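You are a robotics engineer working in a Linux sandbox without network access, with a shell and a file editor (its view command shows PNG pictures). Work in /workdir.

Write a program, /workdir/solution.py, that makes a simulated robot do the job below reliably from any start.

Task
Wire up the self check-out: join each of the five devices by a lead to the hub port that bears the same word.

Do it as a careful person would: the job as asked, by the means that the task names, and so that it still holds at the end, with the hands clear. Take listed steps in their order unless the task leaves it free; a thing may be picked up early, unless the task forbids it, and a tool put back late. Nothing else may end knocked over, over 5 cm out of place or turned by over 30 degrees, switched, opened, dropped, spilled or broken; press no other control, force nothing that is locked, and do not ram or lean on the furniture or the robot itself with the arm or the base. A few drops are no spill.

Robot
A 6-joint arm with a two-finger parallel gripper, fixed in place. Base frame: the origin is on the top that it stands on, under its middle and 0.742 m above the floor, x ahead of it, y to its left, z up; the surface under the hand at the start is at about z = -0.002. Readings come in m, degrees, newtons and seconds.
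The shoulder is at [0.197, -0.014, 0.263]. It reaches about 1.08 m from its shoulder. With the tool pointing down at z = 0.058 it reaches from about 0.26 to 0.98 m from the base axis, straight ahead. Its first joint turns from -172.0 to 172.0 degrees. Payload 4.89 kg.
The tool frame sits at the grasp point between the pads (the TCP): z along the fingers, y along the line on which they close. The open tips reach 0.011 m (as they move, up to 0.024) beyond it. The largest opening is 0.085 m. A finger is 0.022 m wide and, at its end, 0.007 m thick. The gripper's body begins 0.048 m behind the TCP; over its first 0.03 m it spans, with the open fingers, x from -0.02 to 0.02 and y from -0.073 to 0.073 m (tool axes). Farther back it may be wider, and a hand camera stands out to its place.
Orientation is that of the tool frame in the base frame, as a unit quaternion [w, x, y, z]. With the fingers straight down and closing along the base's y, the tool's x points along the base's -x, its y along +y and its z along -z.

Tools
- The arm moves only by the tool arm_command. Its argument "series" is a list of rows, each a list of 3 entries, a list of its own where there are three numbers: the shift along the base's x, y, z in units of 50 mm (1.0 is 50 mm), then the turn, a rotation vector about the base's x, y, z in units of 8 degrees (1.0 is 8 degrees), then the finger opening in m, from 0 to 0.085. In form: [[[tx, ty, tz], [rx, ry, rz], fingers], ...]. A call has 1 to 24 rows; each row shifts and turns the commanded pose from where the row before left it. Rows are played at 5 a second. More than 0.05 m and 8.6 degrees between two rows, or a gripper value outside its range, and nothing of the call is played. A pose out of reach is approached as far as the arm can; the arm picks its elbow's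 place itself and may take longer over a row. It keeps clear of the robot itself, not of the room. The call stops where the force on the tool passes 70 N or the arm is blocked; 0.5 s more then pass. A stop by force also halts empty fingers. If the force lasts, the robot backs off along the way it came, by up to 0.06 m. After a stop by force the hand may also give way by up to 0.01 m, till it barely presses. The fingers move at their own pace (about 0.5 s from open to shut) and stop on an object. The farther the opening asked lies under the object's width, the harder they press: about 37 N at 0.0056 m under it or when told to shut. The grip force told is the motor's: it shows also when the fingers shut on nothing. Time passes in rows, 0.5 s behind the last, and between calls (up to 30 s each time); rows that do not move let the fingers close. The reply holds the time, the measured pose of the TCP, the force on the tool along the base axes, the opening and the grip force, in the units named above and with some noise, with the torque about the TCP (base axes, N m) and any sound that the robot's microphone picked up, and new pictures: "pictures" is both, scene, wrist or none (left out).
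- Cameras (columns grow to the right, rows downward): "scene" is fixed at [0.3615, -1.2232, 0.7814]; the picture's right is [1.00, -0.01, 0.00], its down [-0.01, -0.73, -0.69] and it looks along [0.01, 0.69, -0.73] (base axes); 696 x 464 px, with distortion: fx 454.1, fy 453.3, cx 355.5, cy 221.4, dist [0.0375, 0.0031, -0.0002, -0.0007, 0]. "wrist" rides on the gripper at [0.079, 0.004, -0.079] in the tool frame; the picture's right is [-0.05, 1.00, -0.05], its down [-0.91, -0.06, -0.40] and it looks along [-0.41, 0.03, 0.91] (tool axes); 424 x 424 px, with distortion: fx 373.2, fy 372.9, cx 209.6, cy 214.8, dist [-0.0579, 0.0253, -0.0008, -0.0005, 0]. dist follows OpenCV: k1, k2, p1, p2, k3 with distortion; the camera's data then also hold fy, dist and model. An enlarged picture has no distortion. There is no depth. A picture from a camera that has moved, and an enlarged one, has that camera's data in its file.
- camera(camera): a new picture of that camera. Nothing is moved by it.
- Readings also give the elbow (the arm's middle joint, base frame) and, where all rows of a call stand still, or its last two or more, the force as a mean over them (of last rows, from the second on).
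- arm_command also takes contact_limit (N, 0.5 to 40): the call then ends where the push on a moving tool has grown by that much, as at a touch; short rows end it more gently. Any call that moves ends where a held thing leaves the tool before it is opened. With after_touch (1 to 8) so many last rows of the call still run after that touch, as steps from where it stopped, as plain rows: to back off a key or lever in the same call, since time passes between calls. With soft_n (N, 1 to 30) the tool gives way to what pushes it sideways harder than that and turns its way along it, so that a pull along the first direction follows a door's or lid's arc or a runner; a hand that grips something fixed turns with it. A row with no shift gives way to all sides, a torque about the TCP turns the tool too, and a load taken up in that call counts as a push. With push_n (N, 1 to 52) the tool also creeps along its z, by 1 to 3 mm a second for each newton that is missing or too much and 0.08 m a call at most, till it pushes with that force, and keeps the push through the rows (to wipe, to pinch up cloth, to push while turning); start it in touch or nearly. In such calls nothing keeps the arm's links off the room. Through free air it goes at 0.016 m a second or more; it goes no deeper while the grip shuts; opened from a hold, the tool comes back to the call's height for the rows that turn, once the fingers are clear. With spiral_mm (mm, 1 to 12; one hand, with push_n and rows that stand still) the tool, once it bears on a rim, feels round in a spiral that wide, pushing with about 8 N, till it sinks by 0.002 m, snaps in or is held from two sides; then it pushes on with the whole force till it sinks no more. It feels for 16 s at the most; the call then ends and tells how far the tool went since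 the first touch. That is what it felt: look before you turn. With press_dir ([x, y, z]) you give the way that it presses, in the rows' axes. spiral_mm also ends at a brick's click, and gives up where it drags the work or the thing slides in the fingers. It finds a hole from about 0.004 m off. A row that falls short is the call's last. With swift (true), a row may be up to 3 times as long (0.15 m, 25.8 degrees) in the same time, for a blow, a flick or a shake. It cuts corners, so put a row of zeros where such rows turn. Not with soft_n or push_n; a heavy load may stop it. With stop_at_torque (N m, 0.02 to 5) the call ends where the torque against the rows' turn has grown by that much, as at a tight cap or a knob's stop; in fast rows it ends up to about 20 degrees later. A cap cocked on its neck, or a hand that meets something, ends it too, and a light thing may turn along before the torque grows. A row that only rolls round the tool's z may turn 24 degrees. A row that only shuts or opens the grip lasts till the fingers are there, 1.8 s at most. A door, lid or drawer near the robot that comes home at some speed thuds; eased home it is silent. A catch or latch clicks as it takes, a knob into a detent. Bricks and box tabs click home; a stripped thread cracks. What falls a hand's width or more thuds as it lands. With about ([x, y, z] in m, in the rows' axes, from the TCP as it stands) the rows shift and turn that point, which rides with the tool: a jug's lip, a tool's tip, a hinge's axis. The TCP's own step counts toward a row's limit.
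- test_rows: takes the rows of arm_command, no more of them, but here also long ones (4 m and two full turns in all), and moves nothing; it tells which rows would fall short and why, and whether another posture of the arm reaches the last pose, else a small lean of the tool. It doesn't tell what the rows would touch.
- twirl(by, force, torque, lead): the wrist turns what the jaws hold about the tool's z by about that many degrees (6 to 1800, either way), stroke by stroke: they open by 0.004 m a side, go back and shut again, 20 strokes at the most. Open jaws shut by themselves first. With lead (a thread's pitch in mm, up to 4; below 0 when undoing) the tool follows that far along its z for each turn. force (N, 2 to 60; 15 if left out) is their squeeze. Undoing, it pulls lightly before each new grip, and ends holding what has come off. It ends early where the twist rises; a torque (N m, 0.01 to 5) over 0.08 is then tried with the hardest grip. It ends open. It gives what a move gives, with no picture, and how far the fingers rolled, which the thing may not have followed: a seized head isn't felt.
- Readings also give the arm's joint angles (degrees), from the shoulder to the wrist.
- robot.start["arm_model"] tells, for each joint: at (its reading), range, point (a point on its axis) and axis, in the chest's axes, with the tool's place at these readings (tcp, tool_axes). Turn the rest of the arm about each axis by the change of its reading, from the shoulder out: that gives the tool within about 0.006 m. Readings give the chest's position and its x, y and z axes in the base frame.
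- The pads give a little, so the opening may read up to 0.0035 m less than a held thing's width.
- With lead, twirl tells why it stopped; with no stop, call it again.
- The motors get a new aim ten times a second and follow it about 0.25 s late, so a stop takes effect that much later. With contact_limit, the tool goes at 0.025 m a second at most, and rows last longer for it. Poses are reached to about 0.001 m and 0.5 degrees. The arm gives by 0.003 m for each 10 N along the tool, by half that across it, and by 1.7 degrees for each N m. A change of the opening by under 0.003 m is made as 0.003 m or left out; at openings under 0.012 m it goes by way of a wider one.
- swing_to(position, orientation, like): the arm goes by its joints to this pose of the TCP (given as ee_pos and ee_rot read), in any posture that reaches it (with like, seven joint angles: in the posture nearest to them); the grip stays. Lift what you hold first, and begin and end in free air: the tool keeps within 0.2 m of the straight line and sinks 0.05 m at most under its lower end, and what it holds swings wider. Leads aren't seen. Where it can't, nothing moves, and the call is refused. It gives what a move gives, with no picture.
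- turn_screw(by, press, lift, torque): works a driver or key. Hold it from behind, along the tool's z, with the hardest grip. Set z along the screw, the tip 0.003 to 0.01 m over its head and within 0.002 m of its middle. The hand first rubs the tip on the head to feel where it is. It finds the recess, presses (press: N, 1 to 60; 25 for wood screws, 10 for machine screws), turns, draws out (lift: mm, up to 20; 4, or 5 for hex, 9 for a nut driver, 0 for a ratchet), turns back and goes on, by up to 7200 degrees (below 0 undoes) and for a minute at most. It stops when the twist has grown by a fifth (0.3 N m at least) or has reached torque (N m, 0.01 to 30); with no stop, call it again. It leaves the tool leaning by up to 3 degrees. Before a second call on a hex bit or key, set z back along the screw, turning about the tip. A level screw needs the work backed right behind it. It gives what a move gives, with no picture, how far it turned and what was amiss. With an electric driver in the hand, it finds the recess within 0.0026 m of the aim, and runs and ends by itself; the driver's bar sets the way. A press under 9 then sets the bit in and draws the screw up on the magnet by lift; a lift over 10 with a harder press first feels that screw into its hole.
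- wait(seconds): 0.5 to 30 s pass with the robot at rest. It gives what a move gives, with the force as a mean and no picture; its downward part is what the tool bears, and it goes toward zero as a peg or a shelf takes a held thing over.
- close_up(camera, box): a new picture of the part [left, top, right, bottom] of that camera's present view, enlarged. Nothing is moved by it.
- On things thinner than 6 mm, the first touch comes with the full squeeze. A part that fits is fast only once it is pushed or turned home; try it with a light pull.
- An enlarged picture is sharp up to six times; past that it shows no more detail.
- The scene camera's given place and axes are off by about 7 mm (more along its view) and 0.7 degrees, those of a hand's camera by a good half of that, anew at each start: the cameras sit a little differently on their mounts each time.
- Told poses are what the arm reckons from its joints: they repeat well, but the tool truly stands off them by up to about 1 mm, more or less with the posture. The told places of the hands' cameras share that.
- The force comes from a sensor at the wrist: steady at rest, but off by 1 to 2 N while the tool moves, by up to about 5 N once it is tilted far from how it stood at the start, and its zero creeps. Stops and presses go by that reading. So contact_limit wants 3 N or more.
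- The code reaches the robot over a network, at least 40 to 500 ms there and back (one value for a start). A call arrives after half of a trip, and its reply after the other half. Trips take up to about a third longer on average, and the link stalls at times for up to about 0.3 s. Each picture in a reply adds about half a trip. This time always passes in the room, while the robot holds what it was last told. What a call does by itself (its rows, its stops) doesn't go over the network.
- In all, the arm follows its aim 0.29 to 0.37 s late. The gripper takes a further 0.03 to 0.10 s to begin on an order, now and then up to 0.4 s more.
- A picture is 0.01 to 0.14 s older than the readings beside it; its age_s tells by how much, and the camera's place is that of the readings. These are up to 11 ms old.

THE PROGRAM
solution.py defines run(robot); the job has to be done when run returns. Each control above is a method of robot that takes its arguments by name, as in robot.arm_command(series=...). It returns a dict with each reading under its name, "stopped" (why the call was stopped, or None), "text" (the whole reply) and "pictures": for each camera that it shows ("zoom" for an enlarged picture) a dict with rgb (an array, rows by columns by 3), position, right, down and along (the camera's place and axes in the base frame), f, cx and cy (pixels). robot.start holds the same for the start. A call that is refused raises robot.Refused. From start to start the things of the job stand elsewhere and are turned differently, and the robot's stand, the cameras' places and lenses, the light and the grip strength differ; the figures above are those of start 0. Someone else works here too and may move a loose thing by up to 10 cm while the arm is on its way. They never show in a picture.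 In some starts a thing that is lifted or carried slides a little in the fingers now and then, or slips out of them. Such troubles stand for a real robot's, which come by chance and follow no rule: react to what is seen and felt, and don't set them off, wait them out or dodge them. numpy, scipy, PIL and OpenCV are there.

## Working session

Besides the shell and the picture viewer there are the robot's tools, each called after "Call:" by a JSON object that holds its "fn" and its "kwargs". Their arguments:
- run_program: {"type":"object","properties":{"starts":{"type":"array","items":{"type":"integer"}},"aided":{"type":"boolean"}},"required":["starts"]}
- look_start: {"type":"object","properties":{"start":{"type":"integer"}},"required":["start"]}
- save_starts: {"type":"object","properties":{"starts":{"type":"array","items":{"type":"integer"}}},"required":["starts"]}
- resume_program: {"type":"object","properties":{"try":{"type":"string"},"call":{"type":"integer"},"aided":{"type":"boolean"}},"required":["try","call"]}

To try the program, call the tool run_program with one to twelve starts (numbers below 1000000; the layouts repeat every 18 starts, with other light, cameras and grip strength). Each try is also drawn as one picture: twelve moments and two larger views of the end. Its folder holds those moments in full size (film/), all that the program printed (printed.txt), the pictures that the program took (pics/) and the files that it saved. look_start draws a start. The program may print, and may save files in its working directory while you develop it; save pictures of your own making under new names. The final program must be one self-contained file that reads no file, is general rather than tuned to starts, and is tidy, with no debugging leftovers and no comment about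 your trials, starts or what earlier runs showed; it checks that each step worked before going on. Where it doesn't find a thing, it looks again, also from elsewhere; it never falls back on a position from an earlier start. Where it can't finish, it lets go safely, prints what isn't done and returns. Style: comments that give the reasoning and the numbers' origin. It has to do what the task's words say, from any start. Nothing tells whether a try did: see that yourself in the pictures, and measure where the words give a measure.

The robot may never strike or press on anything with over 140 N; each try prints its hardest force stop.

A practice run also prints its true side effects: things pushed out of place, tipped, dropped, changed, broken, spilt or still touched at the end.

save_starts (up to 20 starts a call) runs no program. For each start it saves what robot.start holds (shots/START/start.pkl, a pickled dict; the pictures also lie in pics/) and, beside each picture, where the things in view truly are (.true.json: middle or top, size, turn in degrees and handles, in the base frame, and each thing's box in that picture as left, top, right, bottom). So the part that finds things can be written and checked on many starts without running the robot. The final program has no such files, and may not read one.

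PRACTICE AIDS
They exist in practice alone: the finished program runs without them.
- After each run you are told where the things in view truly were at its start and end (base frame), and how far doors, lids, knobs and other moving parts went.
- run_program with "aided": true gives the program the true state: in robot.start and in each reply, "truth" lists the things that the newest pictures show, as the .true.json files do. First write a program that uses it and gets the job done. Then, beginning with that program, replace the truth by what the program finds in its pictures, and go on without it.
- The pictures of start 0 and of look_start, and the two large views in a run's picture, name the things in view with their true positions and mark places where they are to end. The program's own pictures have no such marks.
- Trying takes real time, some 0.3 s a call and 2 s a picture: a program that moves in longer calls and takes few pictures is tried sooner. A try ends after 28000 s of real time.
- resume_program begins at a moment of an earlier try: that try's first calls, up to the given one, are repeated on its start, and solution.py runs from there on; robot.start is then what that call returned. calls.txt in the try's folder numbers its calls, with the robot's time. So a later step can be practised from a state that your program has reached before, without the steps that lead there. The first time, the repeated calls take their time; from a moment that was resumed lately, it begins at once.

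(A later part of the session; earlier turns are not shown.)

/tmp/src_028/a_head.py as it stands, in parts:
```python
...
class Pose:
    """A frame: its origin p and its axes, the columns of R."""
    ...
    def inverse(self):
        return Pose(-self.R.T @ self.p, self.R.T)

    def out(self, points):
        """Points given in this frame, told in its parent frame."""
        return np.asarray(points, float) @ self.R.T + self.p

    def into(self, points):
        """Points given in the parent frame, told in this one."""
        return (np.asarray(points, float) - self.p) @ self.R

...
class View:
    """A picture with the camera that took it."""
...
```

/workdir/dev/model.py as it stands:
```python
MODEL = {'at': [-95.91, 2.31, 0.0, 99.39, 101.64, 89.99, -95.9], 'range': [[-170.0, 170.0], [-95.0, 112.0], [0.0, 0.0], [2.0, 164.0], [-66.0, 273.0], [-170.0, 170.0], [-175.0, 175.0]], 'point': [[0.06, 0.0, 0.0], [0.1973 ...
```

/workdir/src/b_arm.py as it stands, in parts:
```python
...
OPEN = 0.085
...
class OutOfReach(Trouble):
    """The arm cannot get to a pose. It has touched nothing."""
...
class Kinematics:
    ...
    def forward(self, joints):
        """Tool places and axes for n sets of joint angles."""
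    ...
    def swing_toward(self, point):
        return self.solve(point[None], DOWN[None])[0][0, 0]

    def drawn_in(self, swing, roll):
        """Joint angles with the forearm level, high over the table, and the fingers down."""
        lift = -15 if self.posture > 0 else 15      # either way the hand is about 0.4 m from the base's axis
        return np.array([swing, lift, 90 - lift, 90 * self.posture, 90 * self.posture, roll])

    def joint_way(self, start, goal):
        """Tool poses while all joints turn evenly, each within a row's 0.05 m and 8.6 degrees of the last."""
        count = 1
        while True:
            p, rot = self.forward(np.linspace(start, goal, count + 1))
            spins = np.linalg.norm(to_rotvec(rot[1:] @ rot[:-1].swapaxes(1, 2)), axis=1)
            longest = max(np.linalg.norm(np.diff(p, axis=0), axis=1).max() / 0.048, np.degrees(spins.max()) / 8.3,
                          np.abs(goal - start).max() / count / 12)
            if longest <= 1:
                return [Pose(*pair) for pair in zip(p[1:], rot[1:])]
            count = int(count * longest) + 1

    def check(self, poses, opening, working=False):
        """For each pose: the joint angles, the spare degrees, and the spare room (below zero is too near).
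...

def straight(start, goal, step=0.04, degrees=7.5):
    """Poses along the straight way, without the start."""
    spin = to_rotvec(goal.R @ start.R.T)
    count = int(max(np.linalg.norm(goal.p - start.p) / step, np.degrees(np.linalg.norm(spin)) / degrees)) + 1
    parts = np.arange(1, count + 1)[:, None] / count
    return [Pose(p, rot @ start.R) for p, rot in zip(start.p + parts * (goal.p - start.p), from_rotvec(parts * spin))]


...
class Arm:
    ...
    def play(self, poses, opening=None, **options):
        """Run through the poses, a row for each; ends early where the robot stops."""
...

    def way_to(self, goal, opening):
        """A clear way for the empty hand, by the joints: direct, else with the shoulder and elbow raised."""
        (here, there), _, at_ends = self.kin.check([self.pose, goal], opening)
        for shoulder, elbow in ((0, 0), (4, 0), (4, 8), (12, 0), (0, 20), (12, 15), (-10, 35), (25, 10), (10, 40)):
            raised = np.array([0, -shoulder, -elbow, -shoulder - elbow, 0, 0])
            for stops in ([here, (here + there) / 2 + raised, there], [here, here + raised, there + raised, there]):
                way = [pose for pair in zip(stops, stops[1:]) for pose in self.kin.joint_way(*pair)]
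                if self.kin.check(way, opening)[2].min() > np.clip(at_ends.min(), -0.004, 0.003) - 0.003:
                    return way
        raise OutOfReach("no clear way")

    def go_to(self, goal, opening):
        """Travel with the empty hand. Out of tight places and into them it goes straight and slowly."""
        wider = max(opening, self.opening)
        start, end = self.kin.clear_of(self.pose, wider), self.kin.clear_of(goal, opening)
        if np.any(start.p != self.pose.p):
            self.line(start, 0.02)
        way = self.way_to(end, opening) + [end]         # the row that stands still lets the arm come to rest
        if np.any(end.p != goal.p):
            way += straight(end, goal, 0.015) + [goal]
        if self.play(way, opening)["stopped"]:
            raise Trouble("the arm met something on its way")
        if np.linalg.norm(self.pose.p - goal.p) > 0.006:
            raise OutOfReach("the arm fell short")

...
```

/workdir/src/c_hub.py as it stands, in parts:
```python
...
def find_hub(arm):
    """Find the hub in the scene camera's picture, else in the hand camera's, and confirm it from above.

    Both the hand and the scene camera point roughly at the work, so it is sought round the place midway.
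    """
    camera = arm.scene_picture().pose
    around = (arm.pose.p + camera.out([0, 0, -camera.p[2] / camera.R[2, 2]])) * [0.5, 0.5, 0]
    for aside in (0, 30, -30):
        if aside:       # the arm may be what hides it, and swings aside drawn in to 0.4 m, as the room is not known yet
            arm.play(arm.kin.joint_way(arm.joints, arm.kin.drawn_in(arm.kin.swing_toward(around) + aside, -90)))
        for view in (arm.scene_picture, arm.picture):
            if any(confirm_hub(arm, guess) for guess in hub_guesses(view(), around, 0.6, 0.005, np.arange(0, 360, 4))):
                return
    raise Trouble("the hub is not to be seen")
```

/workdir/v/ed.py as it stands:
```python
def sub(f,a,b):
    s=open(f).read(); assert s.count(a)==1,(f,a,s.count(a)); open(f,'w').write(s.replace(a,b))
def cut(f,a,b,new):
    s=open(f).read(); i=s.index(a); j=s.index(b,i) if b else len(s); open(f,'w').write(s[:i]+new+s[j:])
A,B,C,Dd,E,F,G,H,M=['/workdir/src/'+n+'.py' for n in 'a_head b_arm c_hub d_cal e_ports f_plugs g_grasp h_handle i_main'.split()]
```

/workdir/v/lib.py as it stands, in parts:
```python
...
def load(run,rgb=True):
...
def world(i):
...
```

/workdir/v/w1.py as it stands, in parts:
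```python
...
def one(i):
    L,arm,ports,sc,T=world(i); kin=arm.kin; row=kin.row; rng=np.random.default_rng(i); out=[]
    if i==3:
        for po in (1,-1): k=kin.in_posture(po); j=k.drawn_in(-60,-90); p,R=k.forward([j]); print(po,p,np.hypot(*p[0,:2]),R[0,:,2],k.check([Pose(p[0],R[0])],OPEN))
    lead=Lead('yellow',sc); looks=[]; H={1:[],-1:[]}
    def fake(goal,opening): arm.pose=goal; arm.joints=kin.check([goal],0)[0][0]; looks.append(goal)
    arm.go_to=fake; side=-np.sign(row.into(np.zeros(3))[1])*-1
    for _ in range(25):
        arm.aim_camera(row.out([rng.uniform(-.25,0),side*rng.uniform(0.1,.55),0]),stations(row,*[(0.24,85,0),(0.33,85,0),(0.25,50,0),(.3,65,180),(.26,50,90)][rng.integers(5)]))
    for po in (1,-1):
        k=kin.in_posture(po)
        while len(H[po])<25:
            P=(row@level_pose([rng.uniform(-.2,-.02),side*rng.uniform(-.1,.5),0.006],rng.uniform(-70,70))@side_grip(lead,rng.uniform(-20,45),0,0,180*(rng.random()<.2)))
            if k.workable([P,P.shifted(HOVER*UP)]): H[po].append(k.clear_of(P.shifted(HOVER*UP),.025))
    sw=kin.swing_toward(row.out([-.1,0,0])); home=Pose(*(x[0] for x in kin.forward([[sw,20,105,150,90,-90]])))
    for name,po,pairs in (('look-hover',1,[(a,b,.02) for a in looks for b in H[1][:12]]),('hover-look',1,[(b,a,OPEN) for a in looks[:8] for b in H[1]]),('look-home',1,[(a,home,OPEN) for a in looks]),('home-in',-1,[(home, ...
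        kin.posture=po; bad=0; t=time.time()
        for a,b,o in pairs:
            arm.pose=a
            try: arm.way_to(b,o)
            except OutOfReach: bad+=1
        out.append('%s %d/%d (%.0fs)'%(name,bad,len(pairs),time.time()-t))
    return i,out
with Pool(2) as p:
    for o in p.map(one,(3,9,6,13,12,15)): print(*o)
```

```bash
cd /workdir && cat src/f_plugs.py
```

```text
# ---------------------------------------------------------------- finding the plugs

# Lengths of the metal nose, the body and the strain relief, then the body's width and height, in mm.
PLUG_SIZES = {"usb": (9.0, 28.7, 10.3, 17.4, 10.3),
              "network": (13.0, 28.7, 10.3, 15.4, 12.3),
              "jack": (14.0, 28.7, 10.3, 11.4, 11.4)}
PLUG_ROUNDING = 1.85 * MM
RELIEF_RADII = (3.9 * MM, 2.65 * MM)

# For each colour of lead, the short ones first: its plugs' kind, and the ranges of hue (degrees), saturation
# and brightness (as a part of the table's) that it takes on in any light.
LEADS = {"grey": ("usb", (-60, 300), (0, 0.38), (0.4, 2.2)),
         "red": ("jack", (-18, 23), (0.5, 1), (0.35, 2)),
         "blue": ("network", (188, 232), (0.42, 1), (0.35, 2)),
         "black": ("usb", (-60, 300), (0, 1), (0, 0.4)),
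         "yellow": ("network", (36, 72), (0.4, 1), (0.55, 3))}
WOOD = ((15, 75), (0.25, 1), (0.15, 1))


def in_ranges(rgb, ranges, bright):
    hue, saturation, value = np.moveaxis(cv2.cvtColor(rgb, cv2.COLOR_RGB2HSV), -1, 0)
    values = ((hue + 60) % 360 - 60, saturation, value / bright)
    return np.all([(low <= v) & (v <= high) for v, (low, high) in zip(values, ranges)], 0)


@functools.lru_cache(maxsize=2)
def table_brightness(view):
    """The camera's own exposure brings a table to about 150; that and the wood in the picture are trusted alike."""
    wood = view.rgb[in_ranges(view.rgb, WOOD, 255) & (view.fingers == 0)].max(-1)
    return np.sqrt(150 * np.percentile(np.append(wood, 150), 70))


class Lead:
    """A lead's looks and the shape of its plugs. A plug's frame lies where nose and body meet, x along the nose."""

    def __init__(self, name, scale):
        self.name = name
        self.kind, *self.colour = LEADS[name]
        self.nose, self.body, self.relief, self.width, self.height = np.array(PLUG_SIZES[self.kind]) * MM * scale
        self.middle = np.array([-self.body / 2, 0, 0])
        self.half = np.array([self.body, self.width, self.height]) / 2
        self.radii = np.array(RELIEF_RADII) * scale

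    def has_colour(self, rgb, view):
        return in_ranges(rgb, self.colour, table_brightness(view))

    def apart(self, plug, others):
        """How far a plug's middle is from the nearest of some others'."""
        middle = plug.out(self.middle)
        return min((np.linalg.norm(other.out(self.middle) - middle) for other in others if other), default=1)

    def relief_in(self, view, plug):
        """The colours that a picture has on the strain relief of a plug with this frame."""
        along = -self.body - np.linspace(0.3, 1, 7) * self.relief
        return view.sample(grid(plug, along, np.linspace(-1.8, 1.8, 7) * MM))

    def shows_at(self, plug, view):
        """Has a good part of the top of a plug with this frame the lead's colour?

        A sheen can turn a whole black top grey, but not the round relief. So that has half a say in the brightness.
        """
        spans = np.outer(self.half[:2], np.linspace(-0.7, 0.7, 7))
        top = view.sample(grid(plug @ Pose(self.middle + self.half * UP), *spans))
        dimming = np.percentile(self.relief_in(view, plug).max(-1), 25) / (np.median(top.max(-1)) + 1)
        return self.has_colour(top * float(1 + min(dimming, 1)) / 2, view).mean() > 0.3

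    def outline(self, eye):
        """The plug's outline as seen from a point of its own frame: points, directions along it, outward normals."""
        core, stretches = self.half - PLUG_ROUNDING, []
        for axis, sides in itertools.product(range(3), itertools.product((-1, 1), repeat=2)):
            corner = np.insert(sides, axis, 0)
            if np.sum(corner * (eye - self.middle) > core) == 1:        # just one of the edge's faces shows
                along = np.eye(3)[axis]
                normal = unit(np.cross(along, self.middle + corner * core - eye))
                normal *= np.sign(normal @ corner)
                count = round(core[axis] / (1.3 * MM))
                stretches += [(self.middle + (corner + k * along) * core + PLUG_ROUNDING * normal, along, normal)
                              for k in (2 * np.arange(count) + 1) / count - 1]
        on_body = len(stretches)
        along = np.array([1.0, 0, 0])
        for side, k in itertools.product((-1, 1), (0.13, 0.37, 0.61, 0.85)):
            normal = side * unit(np.cross(along, eye))
            stretches.append((np.interp(k, (0, 1), self.radii) * normal - (self.body + k * self.relief) * along,
                              along, normal))
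        points, along, normals = np.swapaxes(stretches, 0, 1)

        # Where the body and the relief overlap in the picture, no edge shows.
        sight = points[:, None] + unit(points - eye)[:, None] * np.arange(-25, 25, 1.5)[:, None] * MM
        over_body = box_distance(sight, self.middle - self.half, self.middle + self.half).min(1) < 0.5 * MM
        from_axis = box_distance(sight, (-self.body - 2 * self.relief, 0, 0), (-self.body, 0, 0))
        over_relief = from_axis.min(1) < self.radii[0]
        shown = ~np.concatenate([over_relief[:on_body], over_body[on_body:]])
        return points[shown], along[shown], normals[shown]


def shades(rgb):
    """Colours on a scale where light and shade count for less than hue."""
    colour = np.log(rgb + 25)
    return colour - 0.4 * colour.mean(-1, keepdims=True)


def against_grain(rgb, table):
    """The colours of a map of the table, on a scale where the wood's own differences count about 1 in any direction.

    Wood varies in brightness and hardly in hue, so this brings out even a yellow plug on yellow wood.
    """
    colour = shades(rgb)
    steps = np.concatenate([(colour - np.roll(colour, 8, axis))[table] for axis in (0, 1)])
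    sizes = np.linalg.norm(steps, axis=1)
    steps = steps[sizes <= np.percentile(sizes, 60)]        # the larger ones are the edges of things
    variances, axes = np.linalg.eigh(steps.T @ steps / len(steps))
    return colour @ (axes / np.sqrt(variances + 0.03 * variances.max() + 1e-6))


def plug_guesses(view, lead, spot, radius, row, count):
    """Frames of the likeliest plugs lying round a spot. A cord may lie across them."""
    span = np.arange(-radius - 0.04, radius + 0.04, MM)
    plane = grid(Pose([spot[0], spot[1], row.p[2] + lead.height / 2]), span, span)
    rgb = cv2.GaussianBlur(view.sample(plane), (0, 0), 0.8)
    table = ndimage.minimum_filter(view.sees(plane), 15) & (row.into(plane)[..., 0] < 0)
    # A sheen can make a plug half as bright again.
    coloured = (lead.has_colour(rgb, view) | lead.has_colour(0.65 * rgb, view)) + np.float32(0.001)
    at = np.argwhere((table & (cv2.blur(coloured, (11, 11)) > 0.25))[40:-40:2, 40:-40:2]) * 2 + 40
    if not len(at):
        return []
    colour = against_grain(rgb, table).reshape(-1, 3)
    wood, saturation = in_ranges(rgb, WOOD, 255).ravel(), cv2.cvtColor(rgb, cv2.COLOR_RGB2HSV)[..., 1].ravel()

    def unlike(cells, other):
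        difference = colour[cells] - other
        return np.log1p(np.sqrt(np.einsum("...i,...i", difference, difference)))

    # Probes in mm from the body's middle, each on the left and on the right.
    half, on_nose = lead.width / MM / 2, 0 if lead.kind == "jack" else 3
    groups = ([(x, half - 3) for x in (-10, 0, 10)], [(-27, 0)], [(20, on_nose)],
              [(x, half + 4.5) for x in (-9, 0, 9)] + [(-21, 7)], [(20, 5 + 2 * on_nose), (lead.nose / MM + 18, 2)])
    headings, scores = np.arange(0, 360, 10), []
    for heading in headings:
        steps = (np.round(np.multiply([[(1, 1)], [(1, -1)]], group) @ turn(UP, heading)[:2, :2].T) for group in groups)
        body, cord, nose, by_body, by_nose = ((step.astype(int) @ (len(span), 1))[..., None] + at @ (len(span), 1)
                                              for step in steps)
        weights = coloured.flat[body]
        sides = (colour[body] * weights[..., None]).sum(1) / weights.sum(1)[..., None]      # one may be in the shade
        # The cues, weighted by how well each tells plugs from other patches in pictures of the table.
        cues = ((5, weights), (1, coloured.flat[cord]), (3, wood[by_body]), (1.5, wood[by_nose]),
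                (-2, saturation[nose]), (3.5, np.minimum(*(unlike(by_body, side) for side in sides))),
                (-1, np.minimum(*(unlike(body, side) for side in sides)) * weights / weights.mean((0, 1))),
                (1, unlike(by_nose, colour[nose].mean((0, 1)))))
        scores.append(sum(weight * cue.mean((0, 1)) for weight, cue in cues))
    best, which, guesses = np.max(scores, 0), np.argmax(scores, 0), []
    while len(guesses) < count and best.max() > 0:
        k = best.argmax()
        guesses.append(level_pose(plane[tuple(at[k])], headings[which[k]]) @ Pose(-lead.middle))
        best[np.linalg.norm(at - at[k], axis=1) < 14] = 0
    return guesses


def edge_profiles(view, lead, plug, within):
    """How much like the plug's edge the picture is at offsets from each bit of the outline, and how the bits move.

    That edge is a sharp step, from a colour that is common just inside the outline to one common outside it.
    """
    points, along, normals = lead.outline(plug.into(view.pose.p))
    seen = view.sees(plug.out(points)[None])[0]
    points, along, normals = points[seen], along[seen], normals[seen]
    pixel = np.linalg.norm(plug.p - view.pose.p) / view.focal[0]
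    reach = int(2 * within / pixel) + 5
    offsets = np.arange(-reach, reach + 1) * pixel / 2
    strength = np.zeros((0, len(offsets) - 6))
    if seen.any():
        across = points[:, None] + np.append(offsets, np.array([-3, -1.5, 1.5, 4]) * MM)[:, None] * normals[:, None]
        colour = shades(np.mean([view.sample(plug.out(across + k * MM * along[:, None]))
                                 for k in np.linspace(-1, 1, 5)], 0))
        colour, inner, outer = np.split(colour, (-4, -2), 1)
        like_inner, like_outer = (((spatial.distance.cdist(colour.reshape(-1, 3), common.reshape(-1, 3), "sqeuclidean")
                                    + 0.05 ** 2) ** -2).sum(1).reshape(colour.shape[:2]) for common in (inner, outer))
        inward = like_inner / (like_inner + like_outer)
        step = np.linalg.norm(colour[:, 5:-1] - colour[:, 1:-5], axis=-1)
        sharp = step / (ndimage.maximum_filter1d(step, 7, axis=1) + 0.05)       # grain and noise make steps of 0.05
        strength = sharp * np.sqrt(np.maximum(inward[:, :-6] - inward[:, 6:], 0))
    return offsets[3:-3], strength, np.hstack([normals, np.cross(points - lead.middle, normals)]), points


def moved_plug(lead, plug, change):
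    """The plug shifted along, and turned (radians) about, its own axes through its middle."""
    return plug @ Pose(lead.middle + change[:3], from_rotvec(change[3:])) @ Pose(-lead.middle)


def rating(lead, points, strengths):
    """How well an outline shows, 0 to 1. Relief, back, sides and front count alike, the worst of them most."""
    part = np.digitize(points[:, 0], (-lead.body - 0.5 * MM, -lead.body + PLUG_ROUNDING, -PLUG_ROUNDING))
    fits = [strengths[part == k].mean(0) for k in np.unique(part)]
    return (np.mean(fits, 0) + np.min(fits, 0)) / 2 if len(fits) >= 2 else np.zeros(strengths.shape[1:])


def fit_quality(view, lead, plug):
    _, strength, _, points = edge_profiles(view, lead, plug, 0.4 * MM)
    return rating(lead, points, strength.max(1))


def fit_plug(views, lead, guess, doubt, within=3 * MM):
    """Draw the plug's outline onto the edges in some pictures. Gives its frame and how well it fits.

    The doubt tells how far off the guess may be: mm along and degrees about the plug's own axes.
    """
    doubt = np.array(doubt) * np.repeat([MM, np.radians(1)], 3)
    change, plug = np.zeros(6), guess
    for blur in np.geomspace(within / 2, 0.25 * MM, 7):
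        normal, pull = np.eye(6), -change
        for view in views:
            offsets, strength, moves, _ = edge_profiles(view, lead, plug, 3 * blur)
            weights = strength ** 4 * np.exp(-0.5 * (offsets / blur) ** 2) + 1e-9
            trust = weights.max(1, initial=0) / blur ** 2
            moves = moves * doubt
            normal += moves.T * trust @ moves
            pull += moves.T * trust @ (weights @ offsets / weights.sum(1))
        change = change + np.linalg.solve(normal, pull)
        plug = moved_plug(lead, guess, change * doubt)
    return plug, np.mean([fit_quality(view, lead, plug) for view in views])


def search_plug(view, lead, guess, doubt):
    """Fit a plug that may be farther off: first try a lattice of frames, out to twice the doubt."""
    changes = np.array(list(itertools.product(*[np.linspace(-2 * d, 2 * d, 17) if d >= 1 else [0] for d in doubt])))
    changes *= np.repeat([MM, np.radians(1)], 3)
    offsets, strength, moves, points = edge_profiles(view, lead, guess, 9 * MM)
    mesh = 0.5 * MM / (offsets[1] - offsets[0])         # edges are made as broad as the lattice's mesh
    strength = ndimage.gaussian_filter1d(ndimage.maximum_filter1d(strength, 2 * int(mesh) + 1), mesh / 2)
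    strengths = [np.interp(changes @ move, offsets, profile, 0, 0) for move, profile in zip(moves, strength)]
    best = rating(lead, points, np.reshape(strengths, (-1, len(changes)))).argmax()
    return fit_plug([view], lead, moved_plug(lead, guess, changes[best]), doubt, 2 * MM)


def cord_contrast(view, lead, frame):
    """How plainly a cord of the lead's colour runs on behind a frame: mostly over 0.3, and under 0.1 for none."""
    strip = grid(frame, np.arange(-18, -2) * MM, np.array([-6, -1, 0, 1, 6]) * MM)
    rgb = view.sample(strip)
    contrast = np.linalg.norm(shades(rgb[:, 1:4, None]) - shades(rgb[:, None, ::4]), axis=-1).min((1, 2))
    return np.mean(contrast * (lead.has_colour(rgb, view) & view.sees(strip))[:, 2])


def merit(view, lead, plug, quality):
    """Ranks fits. One that is the wrong way round has its relief on the metal nose, and no cord behind that."""
    cord = cord_contrast(view, lead, plug @ Pose([-lead.body - lead.relief, 0, 0]))
    return quality + 0.2 * lead.has_colour(lead.relief_in(view, plug), view).mean() + min(cord / 2, 0.2)


def fit_lying(view, lead, guess):
    """Fit a plug that lies flat on the table, whichever way round it points."""
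    doubt = (4, 2, 0, 0, 0, 8)
    first = search_plug(view, lead, guess, doubt)
    # A nose that mirrors the plug's own colour draws the outline forward, so one try starts from farther back.
    others = [Pose([-5 * MM, 0, 0])] + [level_pose([x - lead.body, 0, 0], 180) for x in (0, 6 * MM)]
    fits = [first] + [search_plug(view, lead, first[0] @ other, doubt) for other in others]
    return max(fits, key=lambda fit: merit(view, lead, *fit))


def cord_behind(view, lead, plug):
    """Frames a centimetre apart along the cord of a lying plug, as far as it shows. Their x points to the plug."""
    contrast = functools.partial(cord_contrast, view, lead)
    frames = [plug @ Pose([-lead.body - lead.relief, 0, lead.radii[1] - lead.height / 2])]
    least = contrast(frames[0]) / 3
    while len(frames) < 30:
        onward = (frames[-1] @ level_pose([0, y * MM, 0], bend) for y in (-1, 0, 1) for bend in range(-36, 37, 6))
        best = max(onward, key=contrast)
        if contrast(best) <= least:
            break
        frames.append(best @ Pose([-0.01, 0, 0]))
    return frames
```

```bash
cd /workdir && export OMP_NUM_THREADS=1 && python3 - <<'EOF'
exec(open('v/ed.py').read())
cut(B,'    def drawn_in(self, swing, roll):','    def joint_way','')
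sub(B,'''def straight(start, goal''','''def drawn_in(swing, roll):
    """Joint angles with the forearm level and the fingers down, 0.45 m from the base's axis and nearly as high."""
    return np.array([swing, -15, 105, 90, 90, roll])


def straight(start, goal''')
cut(B,'    def way_to(self, goal, opening):','    def go_to','''    def way_to(self, goal, opening):
        """A clear way for the empty hand, by the joints: direct, else with shoulder and elbow raised, else drawn in."""
        (here, there), _, at_ends = self.kin.check([self.pose, goal], opening)
        routes = []
        for shoulder, elbow in ((0, 0), (4, 0), (4, 8), (12, 0), (0, 20), (12, 15), (-10, 35), (25, 10), (10, 40)):
            raised = np.array([0, -shoulder, -elbow, -shoulder - elbow, 0, 0])
            routes += [[here, (here + there) / 2 + raised, there], [here, here + raised, there + raised, there]]
        if self.kin.posture > 0:
            routes += [[*stops[:2], drawn_in(here[0], here[5]), drawn_in(there[0], there[5]), *stops[2:]]
                       for stops in routes[1::2]]
        for stops in routes:
            way = [pose for pair in zip(stops, stops[1:]) for pose in self.kin.joint_way(*pair)]
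            if self.kin.check(way, opening)[2].min() > np.clip(at_ends.min(), -0.004, 0.003) - 0.003:
                return way
        raise OutOfReach("no clear way")

''')
sub(C,'''        if aside:       # the arm may be what hides it, and swings aside drawn in to 0.4 m, as the room is not known yet
            arm.play(arm.kin.joint_way(arm.joints, arm.kin.drawn_in(arm.kin.swing_toward(around) + aside, -90)))''','''        if aside:       # the arm may be what hides it, and swings aside: drawn in, as the room is not known yet
            arm.play(arm.kin.joint_way(arm.joints, drawn_in(arm.kin.swing_toward(around) + aside, -90)))''')
s=open('v/w1.py').read()
i=s.index("    if i==3:"); j=s.index("    lead=Lead")
open('v/w1.py','w').write(s[:i]+s[j:])
EOF
cat v/hv.py | head -30; cat v/lib.py | head -60; time python3 v/w1.py
```

```text
exec(open('/workdir/v/lib.py').read())
def run_arm(run):
    L=load(run); S=[e for e in L if e['name']=='mark' and e['tag']=='state'][0]['data']['state']
    if 'arm_model' not in L[0]['out']:
        d={}; exec(open('/workdir/dev/model.py').read(),d); L[0]['out']['arm_model']=d['MODEL']
    arm=Arm(Rep(L)); arm.correction=Pose(S['cp'],S['cR']); arm.kin.table=S['table']; arm.kin.row=Pose(S['hp'],S['hR'])
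    ports=[Pose(p,S['hR']) for k,p in S['ports']]; sc=np.linalg.norm(ports[2].p-ports[6].p)/0.192
    return L,arm,ports,sc
def marked_views(run,tag='view'):
    L,arm,ports,sc=run_arm(run)
    for i,e in enumerate(L):
        if e['name']=='mark' and e['tag']==tag:
            yield e,hview(arm,L,L[i+1]),Lead(e['data']['lead'],sc),Pose(*e['data']['P']),L[i+1]['out'].get('truth',[]),arm
if __name__=='__main__' and sys.argv[0].endswith('hv.py'):
    lo,hi=int(sys.argv[2]),int(sys.argv[3]); ims=[]
    for e,v,lead,P,T,arm in marked_views(sys.argv[1]):
        if lo<=e['call']<=hi and (len(sys.argv)<5 or e['data']['held']):
            im=draw(v,lead,P); cv2.putText(im,str(e['call']),(5,20),0,0.7,(255,255,255),2); ims.append(im)
    save(ims,4,sc=0.75)
import pickle,glob,os,sys,time
for _f in sorted(glob.glob('/workdir/src/*.py')): exec(compile(open(_f).read(),_f,'exec'))
def load(run,rgb=True):
    d='/workdir/runs/'+run
    L=pickle.load(open(d+'/log.pkl','rb'))
    fs=sorted(glob.glob(d+'/pics/*.png'),key=lambda f:(int(os.path.basename(f).split('_')[0]),f))
    n=sum('pic' in e for e in L); off=len(fs)-n
    k=0
    for e in L:
        if 'pic' in e: e['file']=fs[off+k]; k+=1
    return L
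def view(e,corr=None):
    p=dict(list(e['out']['pictures'].values())[0]); p['rgb']=cv2.imread(e['file'])[...,::-1]
    return View(p,corr or Pose())
def save(ims,n,f='v/a.png',sc=1):
    ims=[np.dstack([i]*3) if i.ndim==2 else i for i in ims]
    H=max(i.shape[0] for i in ims)+2;W=max(i.shape[1] for i in ims)+2
    m=np.zeros(((len(ims)+n-1)//n*H,n*W,3),np.uint8)
    for k,i in enumerate(ims): m[k//n*H:k//n*H+i.shape[0],k%n*W:k%n*W+i.shape[1]]=np.clip(i,0,255)
    if sc!=1: m=cv2.resize(m,None,fx=sc,fy=sc,interpolation=cv2.INTER_AREA)
    cv2.imwrite('/workdir/'+f,m[...,::-1])
np.set_printoptions(suppress=True,linewidth=200,precision=3)
def survey_run(i): return os.path.basename(sorted(glob.glob(f'/workdir/runs/009_start{i}')+glob.glob(f'/workdir/runs/010_start{i}'))[0])
def state_of(L): return [e for e in L if e['name']=='mark' and e['tag']=='state'][-1]
class Rep:
    def __init__(s,L): s.start=L[0]['out']; s.L=L
    def camera(s,camera):
        e=[e for e in s.L if 'pic' in e and 'wrist' in e['out']['pictures']][0]; p=dict(e['out']['pictures']['wrist']); p['rgb']=cv2.imread(e['file']); return {'pictures':{'wrist':p}}
KIND={'grey':'usb','black':'usb','blue':'network','yellow':'network','red':'jack'}
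DIM={'usb':np.array((9,17,10.5,48))*MM,'network':np.array((12.5,15.5,12.5,52))*MM,'jack':np.array((13.5,11.5,11.5,53))*MM}
def world(i):
    L=load(survey_run(i)); S=state_of(L)['data']['state']; arm=Arm(Rep(L))
    arm.correction=Pose(S['cp'],S['cR']); arm.kin.table=S['table']; arm.kin.row=Pose(S['hp'],S['hR'])
    ports=[(k,Pose(p,S['hR'])) for k,p in S['ports']]
    sc=np.linalg.norm(ports[2][1].p-ports[6][1].p)/0.192
    PP=[Port(k,p.p) for k,p in ports]; arm.kin.housings=housings([(PP[a],PP[b]) for a,b in ((2,1),(3,0),(4,9),(5,8),(6,7))],arm.kin.row)
    T={}
    for x in L:
        for t in x.get('out',{}).get('truth',[]):
            if 'plug' in t['name']: T[(t['name'],)+tuple(np.round(t['centre'],3))]=t
    U=[]
    for t in T.values():
        if not any(u['name']==t['name'] and np.linalg.norm(np.subtract(u['centre'],t['centre']))<0.005 for u in U): U.append(t)
    return L,arm,ports,sc,U
def tplug(arm,t,sc):
    d=DIM[KIND[t['name'].split()[0]]]*sc
    return level_pose([*t['centre'][:2],arm.kin.table+d[2]/2],t['yaw']+90)@Pose([d[3]/2-d[0],0,0])
def hview(arm,L,e):
    k=[i for i,x in enumerate(L) if x is e][0]
    while 'ee_pos' not in L[k].get('out',{}): k-=1
    arm.note(L[k]['out'])
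    p=dict(list(e['out']['pictures'].values())[0]); p['rgb']=cv2.imread(e['file'])[...,::-1]
    return arm.hand_view(p)
def draw(v,lead,P,im=None,col=(255,0,255)):
    im=v.rgb.astype(np.uint8).copy() if im is None else im
    for p in v.project(P.out(lead.outline(P.into(v.pose.p))[0])): cv2.circle(im,(int(p[0]*16),int(p[1]*16)),20,col,-1,cv2.LINE_AA,4)
    return im
def tpl(arm,t,lead): return level_pose([*t['centre'][:2],arm.kin.table+lead.height/2],t['yaw']+90)@Pose([(lead.body+lead.relief-lead.nose)/2,0,0])
def diff(A,B): D=A.inverse()@B; return np.r_[D.p*1000,np.degrees(to_rotvec(D.R))]
3 ['look-hover 0/300 (1s)', 'hover-look 0/200 (1s)', 'look-home 0/25 (0s)', 'home-in 0/25 (0s)', 'in-home 0/25 (0s)']
9 ['look-hover 4/300 (3s)', 'hover-look 2/200 (2s)', 'look-home 0/25 (0s)', 'home-in 0/25 (0s)', 'in-home 0/25 (0s)']
6 ['look-hover 11/300 (2s)', 'hover-look 18/200 (2s)', 'look-home 0/25 (0s)', 'home-in 0/25 (0s)', 'in-home 0/25 (0s)']
13 ['look-hover 3/300 (2s)', 'hover-look 3/200 (2s)', 'look-home 0/25 (0s)', 'home-in 0/25 (0s)', 'in-home 0/25 (0s)']
12 ['look-hover 3/300 (2s)', 'hover-look 15/200 (2s)', 'look-home 1/25 (0s)', 'home-in 0/25 (0s)', 'in-home 0/25 (0s)']
15 ['look-hover 0/300 (2s)', 'hover-look 0/200 (1s)', 'look-home 0/25 (0s)', 'home-in 0/25 (0s)', 'in-home 0/25 (0s)']
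real	0m27.550s
user	0m52.133s
sys	0m2.053s
```

```bash
cd /workdir && export OMP_NUM_THREADS=1 && python3 - <<'EOF'
s=open('v/w1.py').read()
s=s.replace("except OutOfReach: bad+=1","""except OutOfReach:
                bad+=1
                if bad<5:
                    (h,t_),_,ends=kin.check([a,b],o); st=[h,drawn_in(h[0],h[5]),drawn_in(t_[0],t_[5]),t_]
                    print(i,name,h.round(),t_.round(),(ends*1000).round(),row.into(a.p),row.into(b.p))
                    for pr in zip(st,st[1:]):
                        w=kin.joint_way(*pr); print('     ',(kin.check(w,o)[2]*1000).round().astype(int))""").replace("(3,9,6,13,12,15)","(9,6)")
open('v/w2.py','w').write(s)
EOF
python3 v/w2.py
```

```text
6 look-hover [-145.  -50.  152.  102.   90. -156.] [-93.  11. 136. 141.  90.  -1.] [ 8. 17.] [-0.221 -0.504  0.216] [-0.099 -0.295  0.098]
      [  7 -19 -48 -78 -99 -82 -99]
      [-114 -110  -95  -80  -65  -50  -35  -20   -6    8   19   29   40]
      [41 42 40 40 40 41 40 17]
6 look-hover [-145.  -50.  152.  102.   90. -156.] [-55.  26. 130. 149. 132. 100.] [ 8. 17.] [-0.221 -0.504  0.216] [-0.133 -0.197  0.098]
      [  7 -19 -48 -78 -99 -82 -99]
      [-115 -110  -95  -79  -64  -49  -33  -18   -3   10   20   31   42   53   63   73   79   80   80   80   80   80]
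      [77 74 71 68 65 62 58 55 52 37 17]
6 look-hover [-145.  -50.  152.  102.   90. -156.] [-65.  32. 102. 129.  92. 156.] [ 8. 17.] [-0.221 -0.504  0.216] [-0.059 -0.031  0.098]
      [  7 -19 -48 -78 -99 -82 -99]
      [-110 -120 -109  -99  -89  -78  -68  -57  -47  -37  -27  -16   -6    4   11   19   26   33   41   48   55   62   69   74   78   80   80   80   80]
      [80 80 80 79 79 79 79 49 17]
6 look-hover [-145.  -50.  152.  102.   90. -156.] [-55.  30. 107. 136.  90.  11.] [ 8. 17.] [-0.221 -0.504  0.216] [-0.158  0.023  0.097]
      [  7 -19 -48 -78 -99 -82 -99]
      [-117  -92  -68  -44  -21    3   20   37   54   71   80   80   80   80]
      [80 80 80 80 80 80 80 60 17]
6 hover-look [-93.  11. 136. 141.  90.  -1.] [-145.  -50.  152.  102.   90. -156.] [17.  8.] [-0.099 -0.295  0.098] [-0.221 -0.504  0.216]
      [40 41 40 40 40 42 41 40]
      [  29   19    8   -6  -20  -35  -50  -65  -80  -95 -110 -114  -99]
      [-82 -99 -78 -48 -19   7   8]
6 hover-look [-55.  26. 130. 149. 132. 100.] [-145.  -50.  152.  102.   90. -156.] [17.  8.] [-0.133 -0.197  0.098] [-0.221 -0.504  0.216]
      [37 52 55 58 62 65 68 71 74 77 80]
      [  80   80   80   80   79   73   63   53   42   31   20   10   -3  -18  -33  -49  -64  -79  -95 -110 -115  -99]
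      [-82 -99 -78 -48 -19   7   8]
6 hover-look [-65.  32. 102. 129.  92. 156.] [-145.  -50.  152.  102.   90. -156.] [-5.  8.] [-0.059 -0.031  0.098] [-0.221 -0.504  0.216]
      [32 77 79 79 79 80 80 80 80]
      [  80   80   80   78   74   69   62   55   48   41   33   26   19   11    4   -6  -16  -27  -37  -47  -57  -68  -78  -89  -99 -109 -120 -110  -99]
      [-82 -99 -78 -48 -19   7   8]
6 hover-look [-55.  30. 107. 136.  90.  11.] [-145.  -50.  152.  102.   90. -156.] [17.  8.] [-0.158  0.023  0.097] [-0.221 -0.504  0.216]
      [60 80 80 80 80 80 80 80 80]
      [  80   80   80   71   54   37   20    3  -21  -44  -68  -92 -117  -99]
      [-82 -99 -78 -48 -19   7   8]
9 look-hover [-107.   36.  109.   83.  103.    0.] [-107.   33.  134.  190.   59.  -49.] [14.  4.] [-0.257  0.161  0.093] [-0.149 -0.075  0.099]
      [ 1 -2 -3  0 -2 -2 -1 -3  1]
      [1 1 0 0 0 0]
      [-3 -3  0 -4 -4 -1 -4 -4 -3 -4 -4 -2  4]
9 look-hover [-104.  -28.  146.   96.   99.  -74.] [-107.   33.  134.  190.   59.  -49.] [10.  4.] [-0.186  0.305  0.203] [-0.149 -0.075  0.099]
      [6 6 8 7 6 6 8 9]
      [7 5 2 0]
      [-3 -3  0 -4 -4 -1 -4 -4 -3 -4 -4 -2  4]
9 look-hover [-105.  -30.  146.   95.   99.  -74.] [-107.   33.  134.  190.   59.  -49.] [11.  4.] [-0.184  0.313  0.203] [-0.149 -0.075  0.099]
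      [7 5 7 8 5 5 7 9]
      [7 5 2 0]
      [-3 -3  0 -4 -4 -1 -4 -4 -3 -4 -4 -2  4]
9 look-hover [ -3.   5. 132. 102. 113. -65.] [-107.   33.  134.  190.   59.  -49.] [26.  4.] [0.026 0.498 0.169] [-0.149 -0.075  0.099]
      [13  4 -2 -4 -1  6 17 29]
      [23 19 19 26 37 53 74 80 80 80 80 70 53 35 18  0]
      [-3 -3  0 -4 -4 -1 -4 -4 -3 -4 -4 -2  4]
9 hover-look [-107.   33.  134.  190.   59.  -49.] [-107.   36.  109.   83.  103.    0.] [ 4. 11.] [-0.149 -0.075  0.099] [-0.257  0.161  0.093]
      [-2 -4 -4 -3 -4 -4 -1 -4 -4  0 -3 -3  0]
      [0 0 0 1 1 1]
      [-3 -1 -2 -2  0 -3 -2  1 11]
9 hover-look [-107.   33.  134.  190.   59.  -49.] [-23. -14. 149. 116.  91.  -7.] [ 4. 23.] [-0.149 -0.075  0.099] [-0.012  0.523  0.142]
      [-2 -4 -4 -3 -4 -4 -1 -4 -4  0 -3 -3  0]
      [18 36 53 70 80 80 80 80 74 53 37 25 19]
      [20 25 33 45 43 35 32 23]
9 ['look-hover 4/300 (3s)', 'hover-look 2/200 (2s)', 'look-home 0/25 (0s)', 'home-in 0/25 (0s)', 'in-home 0/25 (0s)']
6 ['look-hover 11/300 (2s)', 'hover-look 18/200 (2s)', 'look-home 0/25 (0s)', 'home-in 0/25 (0s)', 'in-home 0/25 (0s)']
```

```bash
cd /workdir && export OMP_NUM_THREADS=1 && python3 - <<'EOF'
exec(open('v/ed.py').read())
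cut(B,'def drawn_in(swing, roll):','def straight(start, goal','')
cut(B,'    def way_to(self, goal, opening):','    def go_to','''    def way_to(self, goal, opening):
        """A clear way for the empty hand, by the joints: direct, else with the shoulder and elbow raised.

        It should have about as much room as its ends have. Failing that, it may use 7 mm of the margins of 8 mm and more.
        """
        (here, there), _, at_ends = self.kin.check([self.pose, goal], opening)
        lifts = ((0, 0), (4, 0), (4, 8), (12, 0), (0, 20), (12, 15), (-10, 35), (25, 10), (10, 40))
        for least, (shoulder, elbow) in itertools.product((np.clip(at_ends.min() - 0.003, -0.007, 0), -0.007), lifts):
            raised = np.array([0, -shoulder, -elbow, -shoulder - elbow, 0, 0])
            for stops in ([here, (here + there) / 2 + raised, there], [here, here + raised, there + raised, there]):
                way = [pose for pair in zip(stops, stops[1:]) for pose in self.kin.joint_way(*pair)]
                if self.kin.check(way, opening)[2].min() > least:
                    return way
        raise OutOfReach("no clear way")

''')
sub(C,'''        if aside:       # the arm may be what hides it, and swings aside: drawn in, as the room is not known yet
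            arm.play(arm.kin.joint_way(arm.joints, drawn_in(arm.kin.swing_toward(around) + aside, -90)))''','''        if aside:       # the arm may hide it, and swings aside; high and drawn in to 0.45 m, as the room is not known
            arm.play(arm.kin.joint_way(arm.joints, np.array([arm.kin.swing_toward(around) + aside, -15, 105, 90, 90, -90])))''')
s=open('v/w1.py').read()
s=s.replace("    def fake(goal,opening): arm.pose=goal;","    sw=kin.swing_toward(row.out([-.1,0,0])); arm.pose=Pose(*(x[0] for x in kin.forward([[sw,20,105,150,90,-90]])))\n    def fake(goal,opening): arm.way_to(goal,opening); arm.pose=goal;")
s=s.replace("return i,out","return i,len(looks),out")
open('v/w1.py','w').write(s)
EOF
awk 'length>120 {print FILENAME": "FNR}' src/*.py; time python3 v/w1.py
```

```text
src/b_arm.py: 248
src/c_hub.py: 88
3 25 ['look-hover 0/300 (1s)', 'hover-look 0/200 (1s)', 'look-home 0/25 (0s)', 'home-in 0/25 (0s)', 'in-home 0/25 (0s)']
9 25 ['look-hover 0/300 (3s)', 'hover-look 0/200 (2s)', 'look-home 0/25 (0s)', 'home-in 0/25 (0s)', 'in-home 0/25 (0s)']
6 24 ['look-hover 6/288 (2s)', 'hover-look 10/200 (2s)', 'look-home 0/24 (0s)', 'home-in 0/25 (0s)', 'in-home 0/25 (0s)']
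13 25 ['look-hover 0/300 (1s)', 'hover-look 0/200 (1s)', 'look-home 0/25 (0s)', 'home-in 0/25 (0s)', 'in-home 0/25 (0s)']
12 25 ['look-hover 3/300 (2s)', 'hover-look 5/200 (2s)', 'look-home 0/25 (0s)', 'home-in 0/25 (0s)', 'in-home 0/25 (0s)']
15 25 ['look-hover 0/300 (2s)', 'hover-look 0/200 (1s)', 'look-home 0/25 (0s)', 'home-in 0/25 (0s)', 'in-home 0/25 (0s)']
real	0m27.655s
user	0m51.956s
sys	0m2.104s
```

```bash
cd /workdir && export OMP_NUM_THREADS=1 && python3 - <<'EOF'
s=open('v/w1.py').read()
s=s.replace("except OutOfReach: bad+=1","""except OutOfReach:
                bad+=1
                if bad<7:
                    (h,t_),_,ends=kin.check([a,b],o)
                    print(i,name,h.round(),t_.round(),(ends*1000).round(),row.into(a.p),row.into(b.p))
                    w=kin.joint_way(h,t_); print('     ',(kin.check(w,o)[2]*1000).round().astype(int))""").replace("(3,9,6,13,12,15)","(12,6)")
open('v/w2.py','w').write(s)
EOF
python3 v/w2.py
```

```text
6 look-hover [-145.  -50.  152.  102.   90. -156.] [-93.  11. 136. 141.  90.  -1.] [ 8. 17.] [-0.221 -0.504  0.216] [-0.099 -0.295  0.098]
      [  9   1 -16 -30 -40 -42 -36 -21  -8   6  17  29  17]
6 look-hover [-145.  -50.  152.  102.   90. -156.] [-65.  32. 102. 129.  92. 156.] [ 8. 17.] [-0.221 -0.504  0.216] [-0.059 -0.031  0.098]
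      [  5   3  -1 -14 -26 -37 -44 -48 -46 -38 -25 -18  -9   3   8  18  25  34  41  34  27  24  16   8  10  17  20  16  17]
6 look-hover [-145.  -50.  152.  102.   90. -156.] [-65.  39.  90. 121.  86.  29.] [ 8. 12.] [-0.221 -0.504  0.216] [-0.038  0.027  0.098]
      [ 14   2 -17 -34 -48 -54 -49 -33 -24 -10  -1  13  21  32  35  21   8  -3  11  29  28   8  12]
6 look-hover [-145.  -50.  152.  102.   90. -156.] [-91.   3. 150. 154.  95.  82.] [ 8. 17.] [-0.221 -0.504  0.216] [-0.162 -0.321  0.098]
      [  2  -2  -5  -6  -4  -5 -10 -14 -17 -19 -20 -19 -17 -13  -9  -3   3  10  18  25  31  24  17]
6 look-hover [-145.  -50.  152.  102.   90. -156.] [-77.  26. 114. 103. 108. 158.] [8. 9.] [-0.221 -0.504  0.216] [-0.124 -0.27   0.098]
      [  1  -4  -8 -10 -14 -24 -33 -41 -47 -50 -49 -45 -37 -27 -21 -15  -7   0   6  14  20  25  33  37  44  49  49  45  40  33  19   9]
6 look-hover [-145.  -50.  152.  102.   90. -156.] [ -62.   34.  101.  136.   94. -104.] [ 8. 17.] [-0.221 -0.504  0.216] [-0.058  0.005  0.098]
      [ 21   3 -14 -30 -42 -47 -41 -27 -15  -2   9  23  31  37  25  14  10  21  27  27  13  17]
6 hover-look [-93.  11. 136. 141.  90.  -1.] [-145.  -50.  152.  102.   90. -156.] [17.  8.] [-0.099 -0.295  0.098] [-0.221 -0.504  0.216]
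      [ 29  17   6  -8 -21 -36 -42 -40 -30 -16   1   9   8]
6 hover-look [-65.  32. 102. 129.  92. 156.] [-145.  -50.  152.  102.   90. -156.] [-5.  8.] [-0.059 -0.031  0.098] [-0.221 -0.504  0.216]
      [ -1  14  12  -2  -4  -5  -4   2  13  27  34  25  18   8   3  -9 -18 -25 -38 -46 -48 -44 -37 -26 -14  -1   3   5   8]
6 hover-look [-65.  39.  90. 121.  86.  29.] [-145.  -50.  152.  102.   90. -156.] [6. 8.] [-0.038  0.027  0.098] [-0.221 -0.504  0.216]
      [  6  27   0 -14 -13   2  17  29  32  21  13  -1 -10 -24 -33 -49 -54 -48 -34 -17   2  14   8]
6 hover-look [-91.   3. 150. 154.  95.  82.] [-145.  -50.  152.  102.   90. -156.] [17.  8.] [-0.162 -0.321  0.098] [-0.221 -0.504  0.216]
      [ 18  25  25  18  10   3  -3  -9 -13 -17 -19 -20 -19 -17 -14 -10  -5  -4  -6  -5  -2   2   8]
6 hover-look [-77.  26. 114. 103. 108. 158.] [-145.  -50.  152.  102.   90. -156.] [9. 8.] [-0.124 -0.27   0.098] [-0.221 -0.504  0.216]
      [ 19  28  28  31  36  43  44  37  33  25  20  14   6   0  -7 -15 -21 -27 -37 -45 -49 -50 -47 -41 -33 -24 -14 -10  -8  -4   1   8]
6 hover-look [ -62.   34.  101.  136.   94. -104.] [-145.  -50.  152.  102.   90. -156.] [4. 8.] [-0.058  0.005  0.098] [-0.221 -0.504  0.216]
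      [  6  26  33  32  -5  -1  12  25  31  23   9  -2 -15 -27 -41 -47 -42 -30 -14   3  21   8]
12 look-hover [-115.  -26.  156.  116.   96. -109.] [-90.  27. 125. 158.  61. -78.] [-3. 17.] [-0.278  0.296  0.138] [-0.078 -0.033  0.099]
      [ -9 -11  -1   7  15  24  32  30  17]
12 look-hover [-115.  -26.  156.  116.   96. -109.] [ -86.   35.   96.  112.   74. -144.] [-3. 17.] [-0.278  0.296  0.138] [-0.091 -0.07   0.099]
      [-12 -13  -4   5  14  22  30  38  46  37  17]
12 look-hover [-115.  -26.  156.  116.   96. -109.] [-85.  30. 105. 124.  94. -19.] [-3. 17.] [-0.278  0.296  0.138] [-0.168 -0.057  0.099]
      [-11 -10   0   9  19  27  36  44  37  17]
12 hover-look [-90.  27. 125. 158.  61. -78.] [-115.  -26.  156.  116.   96. -109.] [17.  3.] [-0.078 -0.033  0.099] [-0.278  0.296  0.138]
      [ 30  32  24  15   7  -1 -11  -9   3]
12 hover-look [ -86.   35.   96.  112.   74. -144.] [-115.  -26.  156.  116.   96. -109.] [17.  3.] [-0.091 -0.07   0.099] [-0.278  0.296  0.138]
      [ 36  46  38  30  22  14   5  -4 -13 -12   3]
12 hover-look [-85.  30. 105. 124.  94. -19.] [-115.  -26.  156.  116.   96. -109.] [17.  3.] [-0.168 -0.057  0.099] [-0.278  0.296  0.138]
      [ 36  44  36  27  19   9   0 -10 -11   3]
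12 hover-look [ -82.   32.  103.  121.   72. -130.] 12 25 ['look-hover 3/300 (3s)', 'hover-look 5/200 (2s)', 'look-home 0/25 (0s)', 'home-in 0/25 (0s)', 'in-home 0/25 (0s)']
6 24 ['look-hover 6/288 (2s)', 'hover-look 10/200 (2s)', 'look-home 0/24 (0s)', 'home-in 0/25 (0s)', 'in-home 0/25 (0s)']
```

```bash
cd /workdir && ls runs | tail -14; d=$(ls -d runs/031_start18003); ls $d; cat $d/printed.txt; sed -n 1,6p $d/calls.txt | cut -c1-300; ls $d/pics | wc -l; ls $d/pics | head
```

```text
030_start138
030_start143
031_start10816
031_start180008
031_start18003
031_start1801
031_start36006
031_start3602
031_start54010
031_start5413
031_start72009
031_start7214
031_start90000
031_start9015
calls.txt
film
film.png
pics
printed.txt
solution.py
the yellow lead at its device: no clear way
the yellow lead at its device: no clear way
the yellow lead at its device: no clear way
the yellow lead at its device: no clear way
the yellow lead at its device: no clear way
the yellow lead at its device: no clear way
the grey lead at the hub: no clear way
All five leads are plugged in at both ends.
1 0.2 s camera
2 0.7 s camera
3 4.7 s arm_command
4 5.1 s camera
5 8.5 s arm_command
6 8.8 s camera
452
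000_scene.json
000_scene.png
000_wrist.json
000_wrist.png
001_wrist.json
001_wrist.png
002_scene.json
002_scene.png
004_wrist.json
004_wrist.png
```

```bash
cd /workdir && export OMP_NUM_THREADS=1 && cat > v/w3.py <<'EOF'
exec(open('/workdir/v/lib.py').read())
import json
run=sys.argv[1]; lay=int(run.split('start')[1])%18
L,arm,ports,sc,T=world(lay); kin=arm.kin; last=None
for f in sorted(glob.glob(f'/workdir/runs/{run}/pics/*_wrist.json'),key=lambda f:int(os.path.basename(f).split('_')[0])):
    d=json.load(open(f)); d['rgb']=np.zeros((4,4,3)); v=View(d); P=v.told@arm.told_mount.inverse()
    j,sp,room=kin.check([P],OPEN)
    print(os.path.basename(f)[:4],j[0].round(),round(room[0]*1000),kin.row.into(P.p))
EOF
python3 v/w3.py 031_start18003 | tail -50 | awk 'NR%1==0' | cut -c1-110
```

```text
000_ [-34.  -4. 116. 111.  89. -33.] 81 [-0.416 -0.055  0.302]
001_ [-34.  -4. 116. 111.  89. -33.] 81 [-0.416 -0.056  0.302]
004_ [-40.  27.  82.  97. 128. -50.] 11 [-0.148  0.044  0.319]
007_ [-49.  15.  95. 108. 117. -47.] 34 [-0.128 -0.026  0.327]
010_ [-59.  23. 100. 108.  73.  40.] 93 [-0.204  0.013  0.199]
012_ [-46.  39.  93. 128.  96.  37.] 11 [-0.18   0.093  0.097]
015_ [-53.  31. 109. 136.  71. -12.] 6 [-0.25   0.054  0.101]
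017_ [-54.  31. 105. 112.  87.   7.] 15 [-0.232 -0.039  0.098]
020_ [-62.  51.  71.  70.  68.  -7.] 23 [-0.181  0.027  0.118]
022_ [-58.  34.  94. 101.  83.  74.] 29 [-0.186 -0.013  0.129]
025_ [-58.  33. 110. 146.  66.  82.] 12 [-0.194  0.07   0.1  ]
027_ [-64.  24. 136. 179.  82.  73.] 4 [-0.176 -0.07   0.1  ]
172_ [-54.  22. 115. 167.  91. 165.] 79 [-0.129  0.061  0.219]
180_ [-66.   4. 141. 176.  94. 172.] 77 [-0.141 -0.129  0.218]
186_ [-44.  48.  67. 145.  87. 156.] 83 [-0.117  0.321  0.22 ]
193_ [-136.  -43.  159.  132.   68.  107.] -3 [-0.133 -0.436  0.221]
197_ [-133.  -38.  156.  126.   60.   88.] 16 [-0.133 -0.389  0.225]
200_ [-145.  -41.  159.  119.   60.   73.] -6 [-0.145 -0.427  0.196]
206_ [-138.  -39.  155.  121.   60.   82.] 14 [-0.132 -0.409  0.225]
210_ [-146.  -41.  160.  119.   59.   73.] -7 [-0.144 -0.428  0.196]
216_ [-138.  -38.  155.  121.   60.   82.] 11 [-0.132 -0.409  0.225]
221_ [-145.  -40.  160.  120.   60.   74.] -6 [-0.144 -0.427  0.196]
228_ [-138.  -40.  156.  121.   60.   82.] 16 [-0.132 -0.409  0.226]
236_ [-146.  -40.  159.  119.   60.   73.] -4 [-0.145 -0.428  0.196]
242_ [-139.  -40.  156.  120.   60.   81.] 17 [-0.133 -0.409  0.225]
246_ [-145.  -39.  159.  120.   60.   73.] -4 [-0.143 -0.428  0.195]
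253_ [-138.  -39.  155.  120.   60.   82.] 14 [-0.133 -0.409  0.225]
256_ [-146.  -41.  160.  119.   60.   73.] -6 [-0.144 -0.429  0.196]
267_ [-59.  44.  84. 141.  68. 102.] 5 [-0.054  0.18   0.137]
305_ [-74.  24. 109. 115.  77.  24.] 53 [-0.117 -0.103  0.139]
343_ [-96.   9. 137. 142.  65.  61.] 30 [-0.101 -0.225  0.139]
348_ [-98.  12. 133. 141.  65.  60.] 15 [-0.069 -0.232  0.137]
386_ [-107.    5.  141.  137.   66.   50.] -3 [-0.104 -0.293  0.139]
425_ [-51.  60.  53. 129.  70. 110.] 10 [-0.061  0.329  0.139]
457_ [-53.  55.  52.  89.  78.  25.] 52 [-0.108  0.183  0.136]
461_ [-57.  50.  62.  93.  80.  22.] 42 [-0.082  0.127  0.137]
538_ [-76. -35. 152. 110. 116. -51.] 35 [-0.295 -0.396  0.216]
541_ [-91.  -4. 129.  97. 111. -69.] 46 [-0.182 -0.396  0.222]
543_ [-81.  -4. 130. 113. 113. -57.] 43 [-0.145 -0.341  0.225]
547_ [-87.   8. 134. 125. 108. -44.] 53 [-0.139 -0.356  0.135]
564_ [-107.   10.  129.  118.   80.   11.] 0 [-0.088 -0.348  0.139]
623_ [-68.  24. 111. 125.  69.  49.] 52 [-0.146 -0.033  0.14 ]
659_ [-69.  29. 106. 134.  66.  70.] 51 [-0.093  0.013  0.14 ]
699_ [-65.  35.  97. 133.  66.  74.] 47 [-0.077  0.07   0.138]
```

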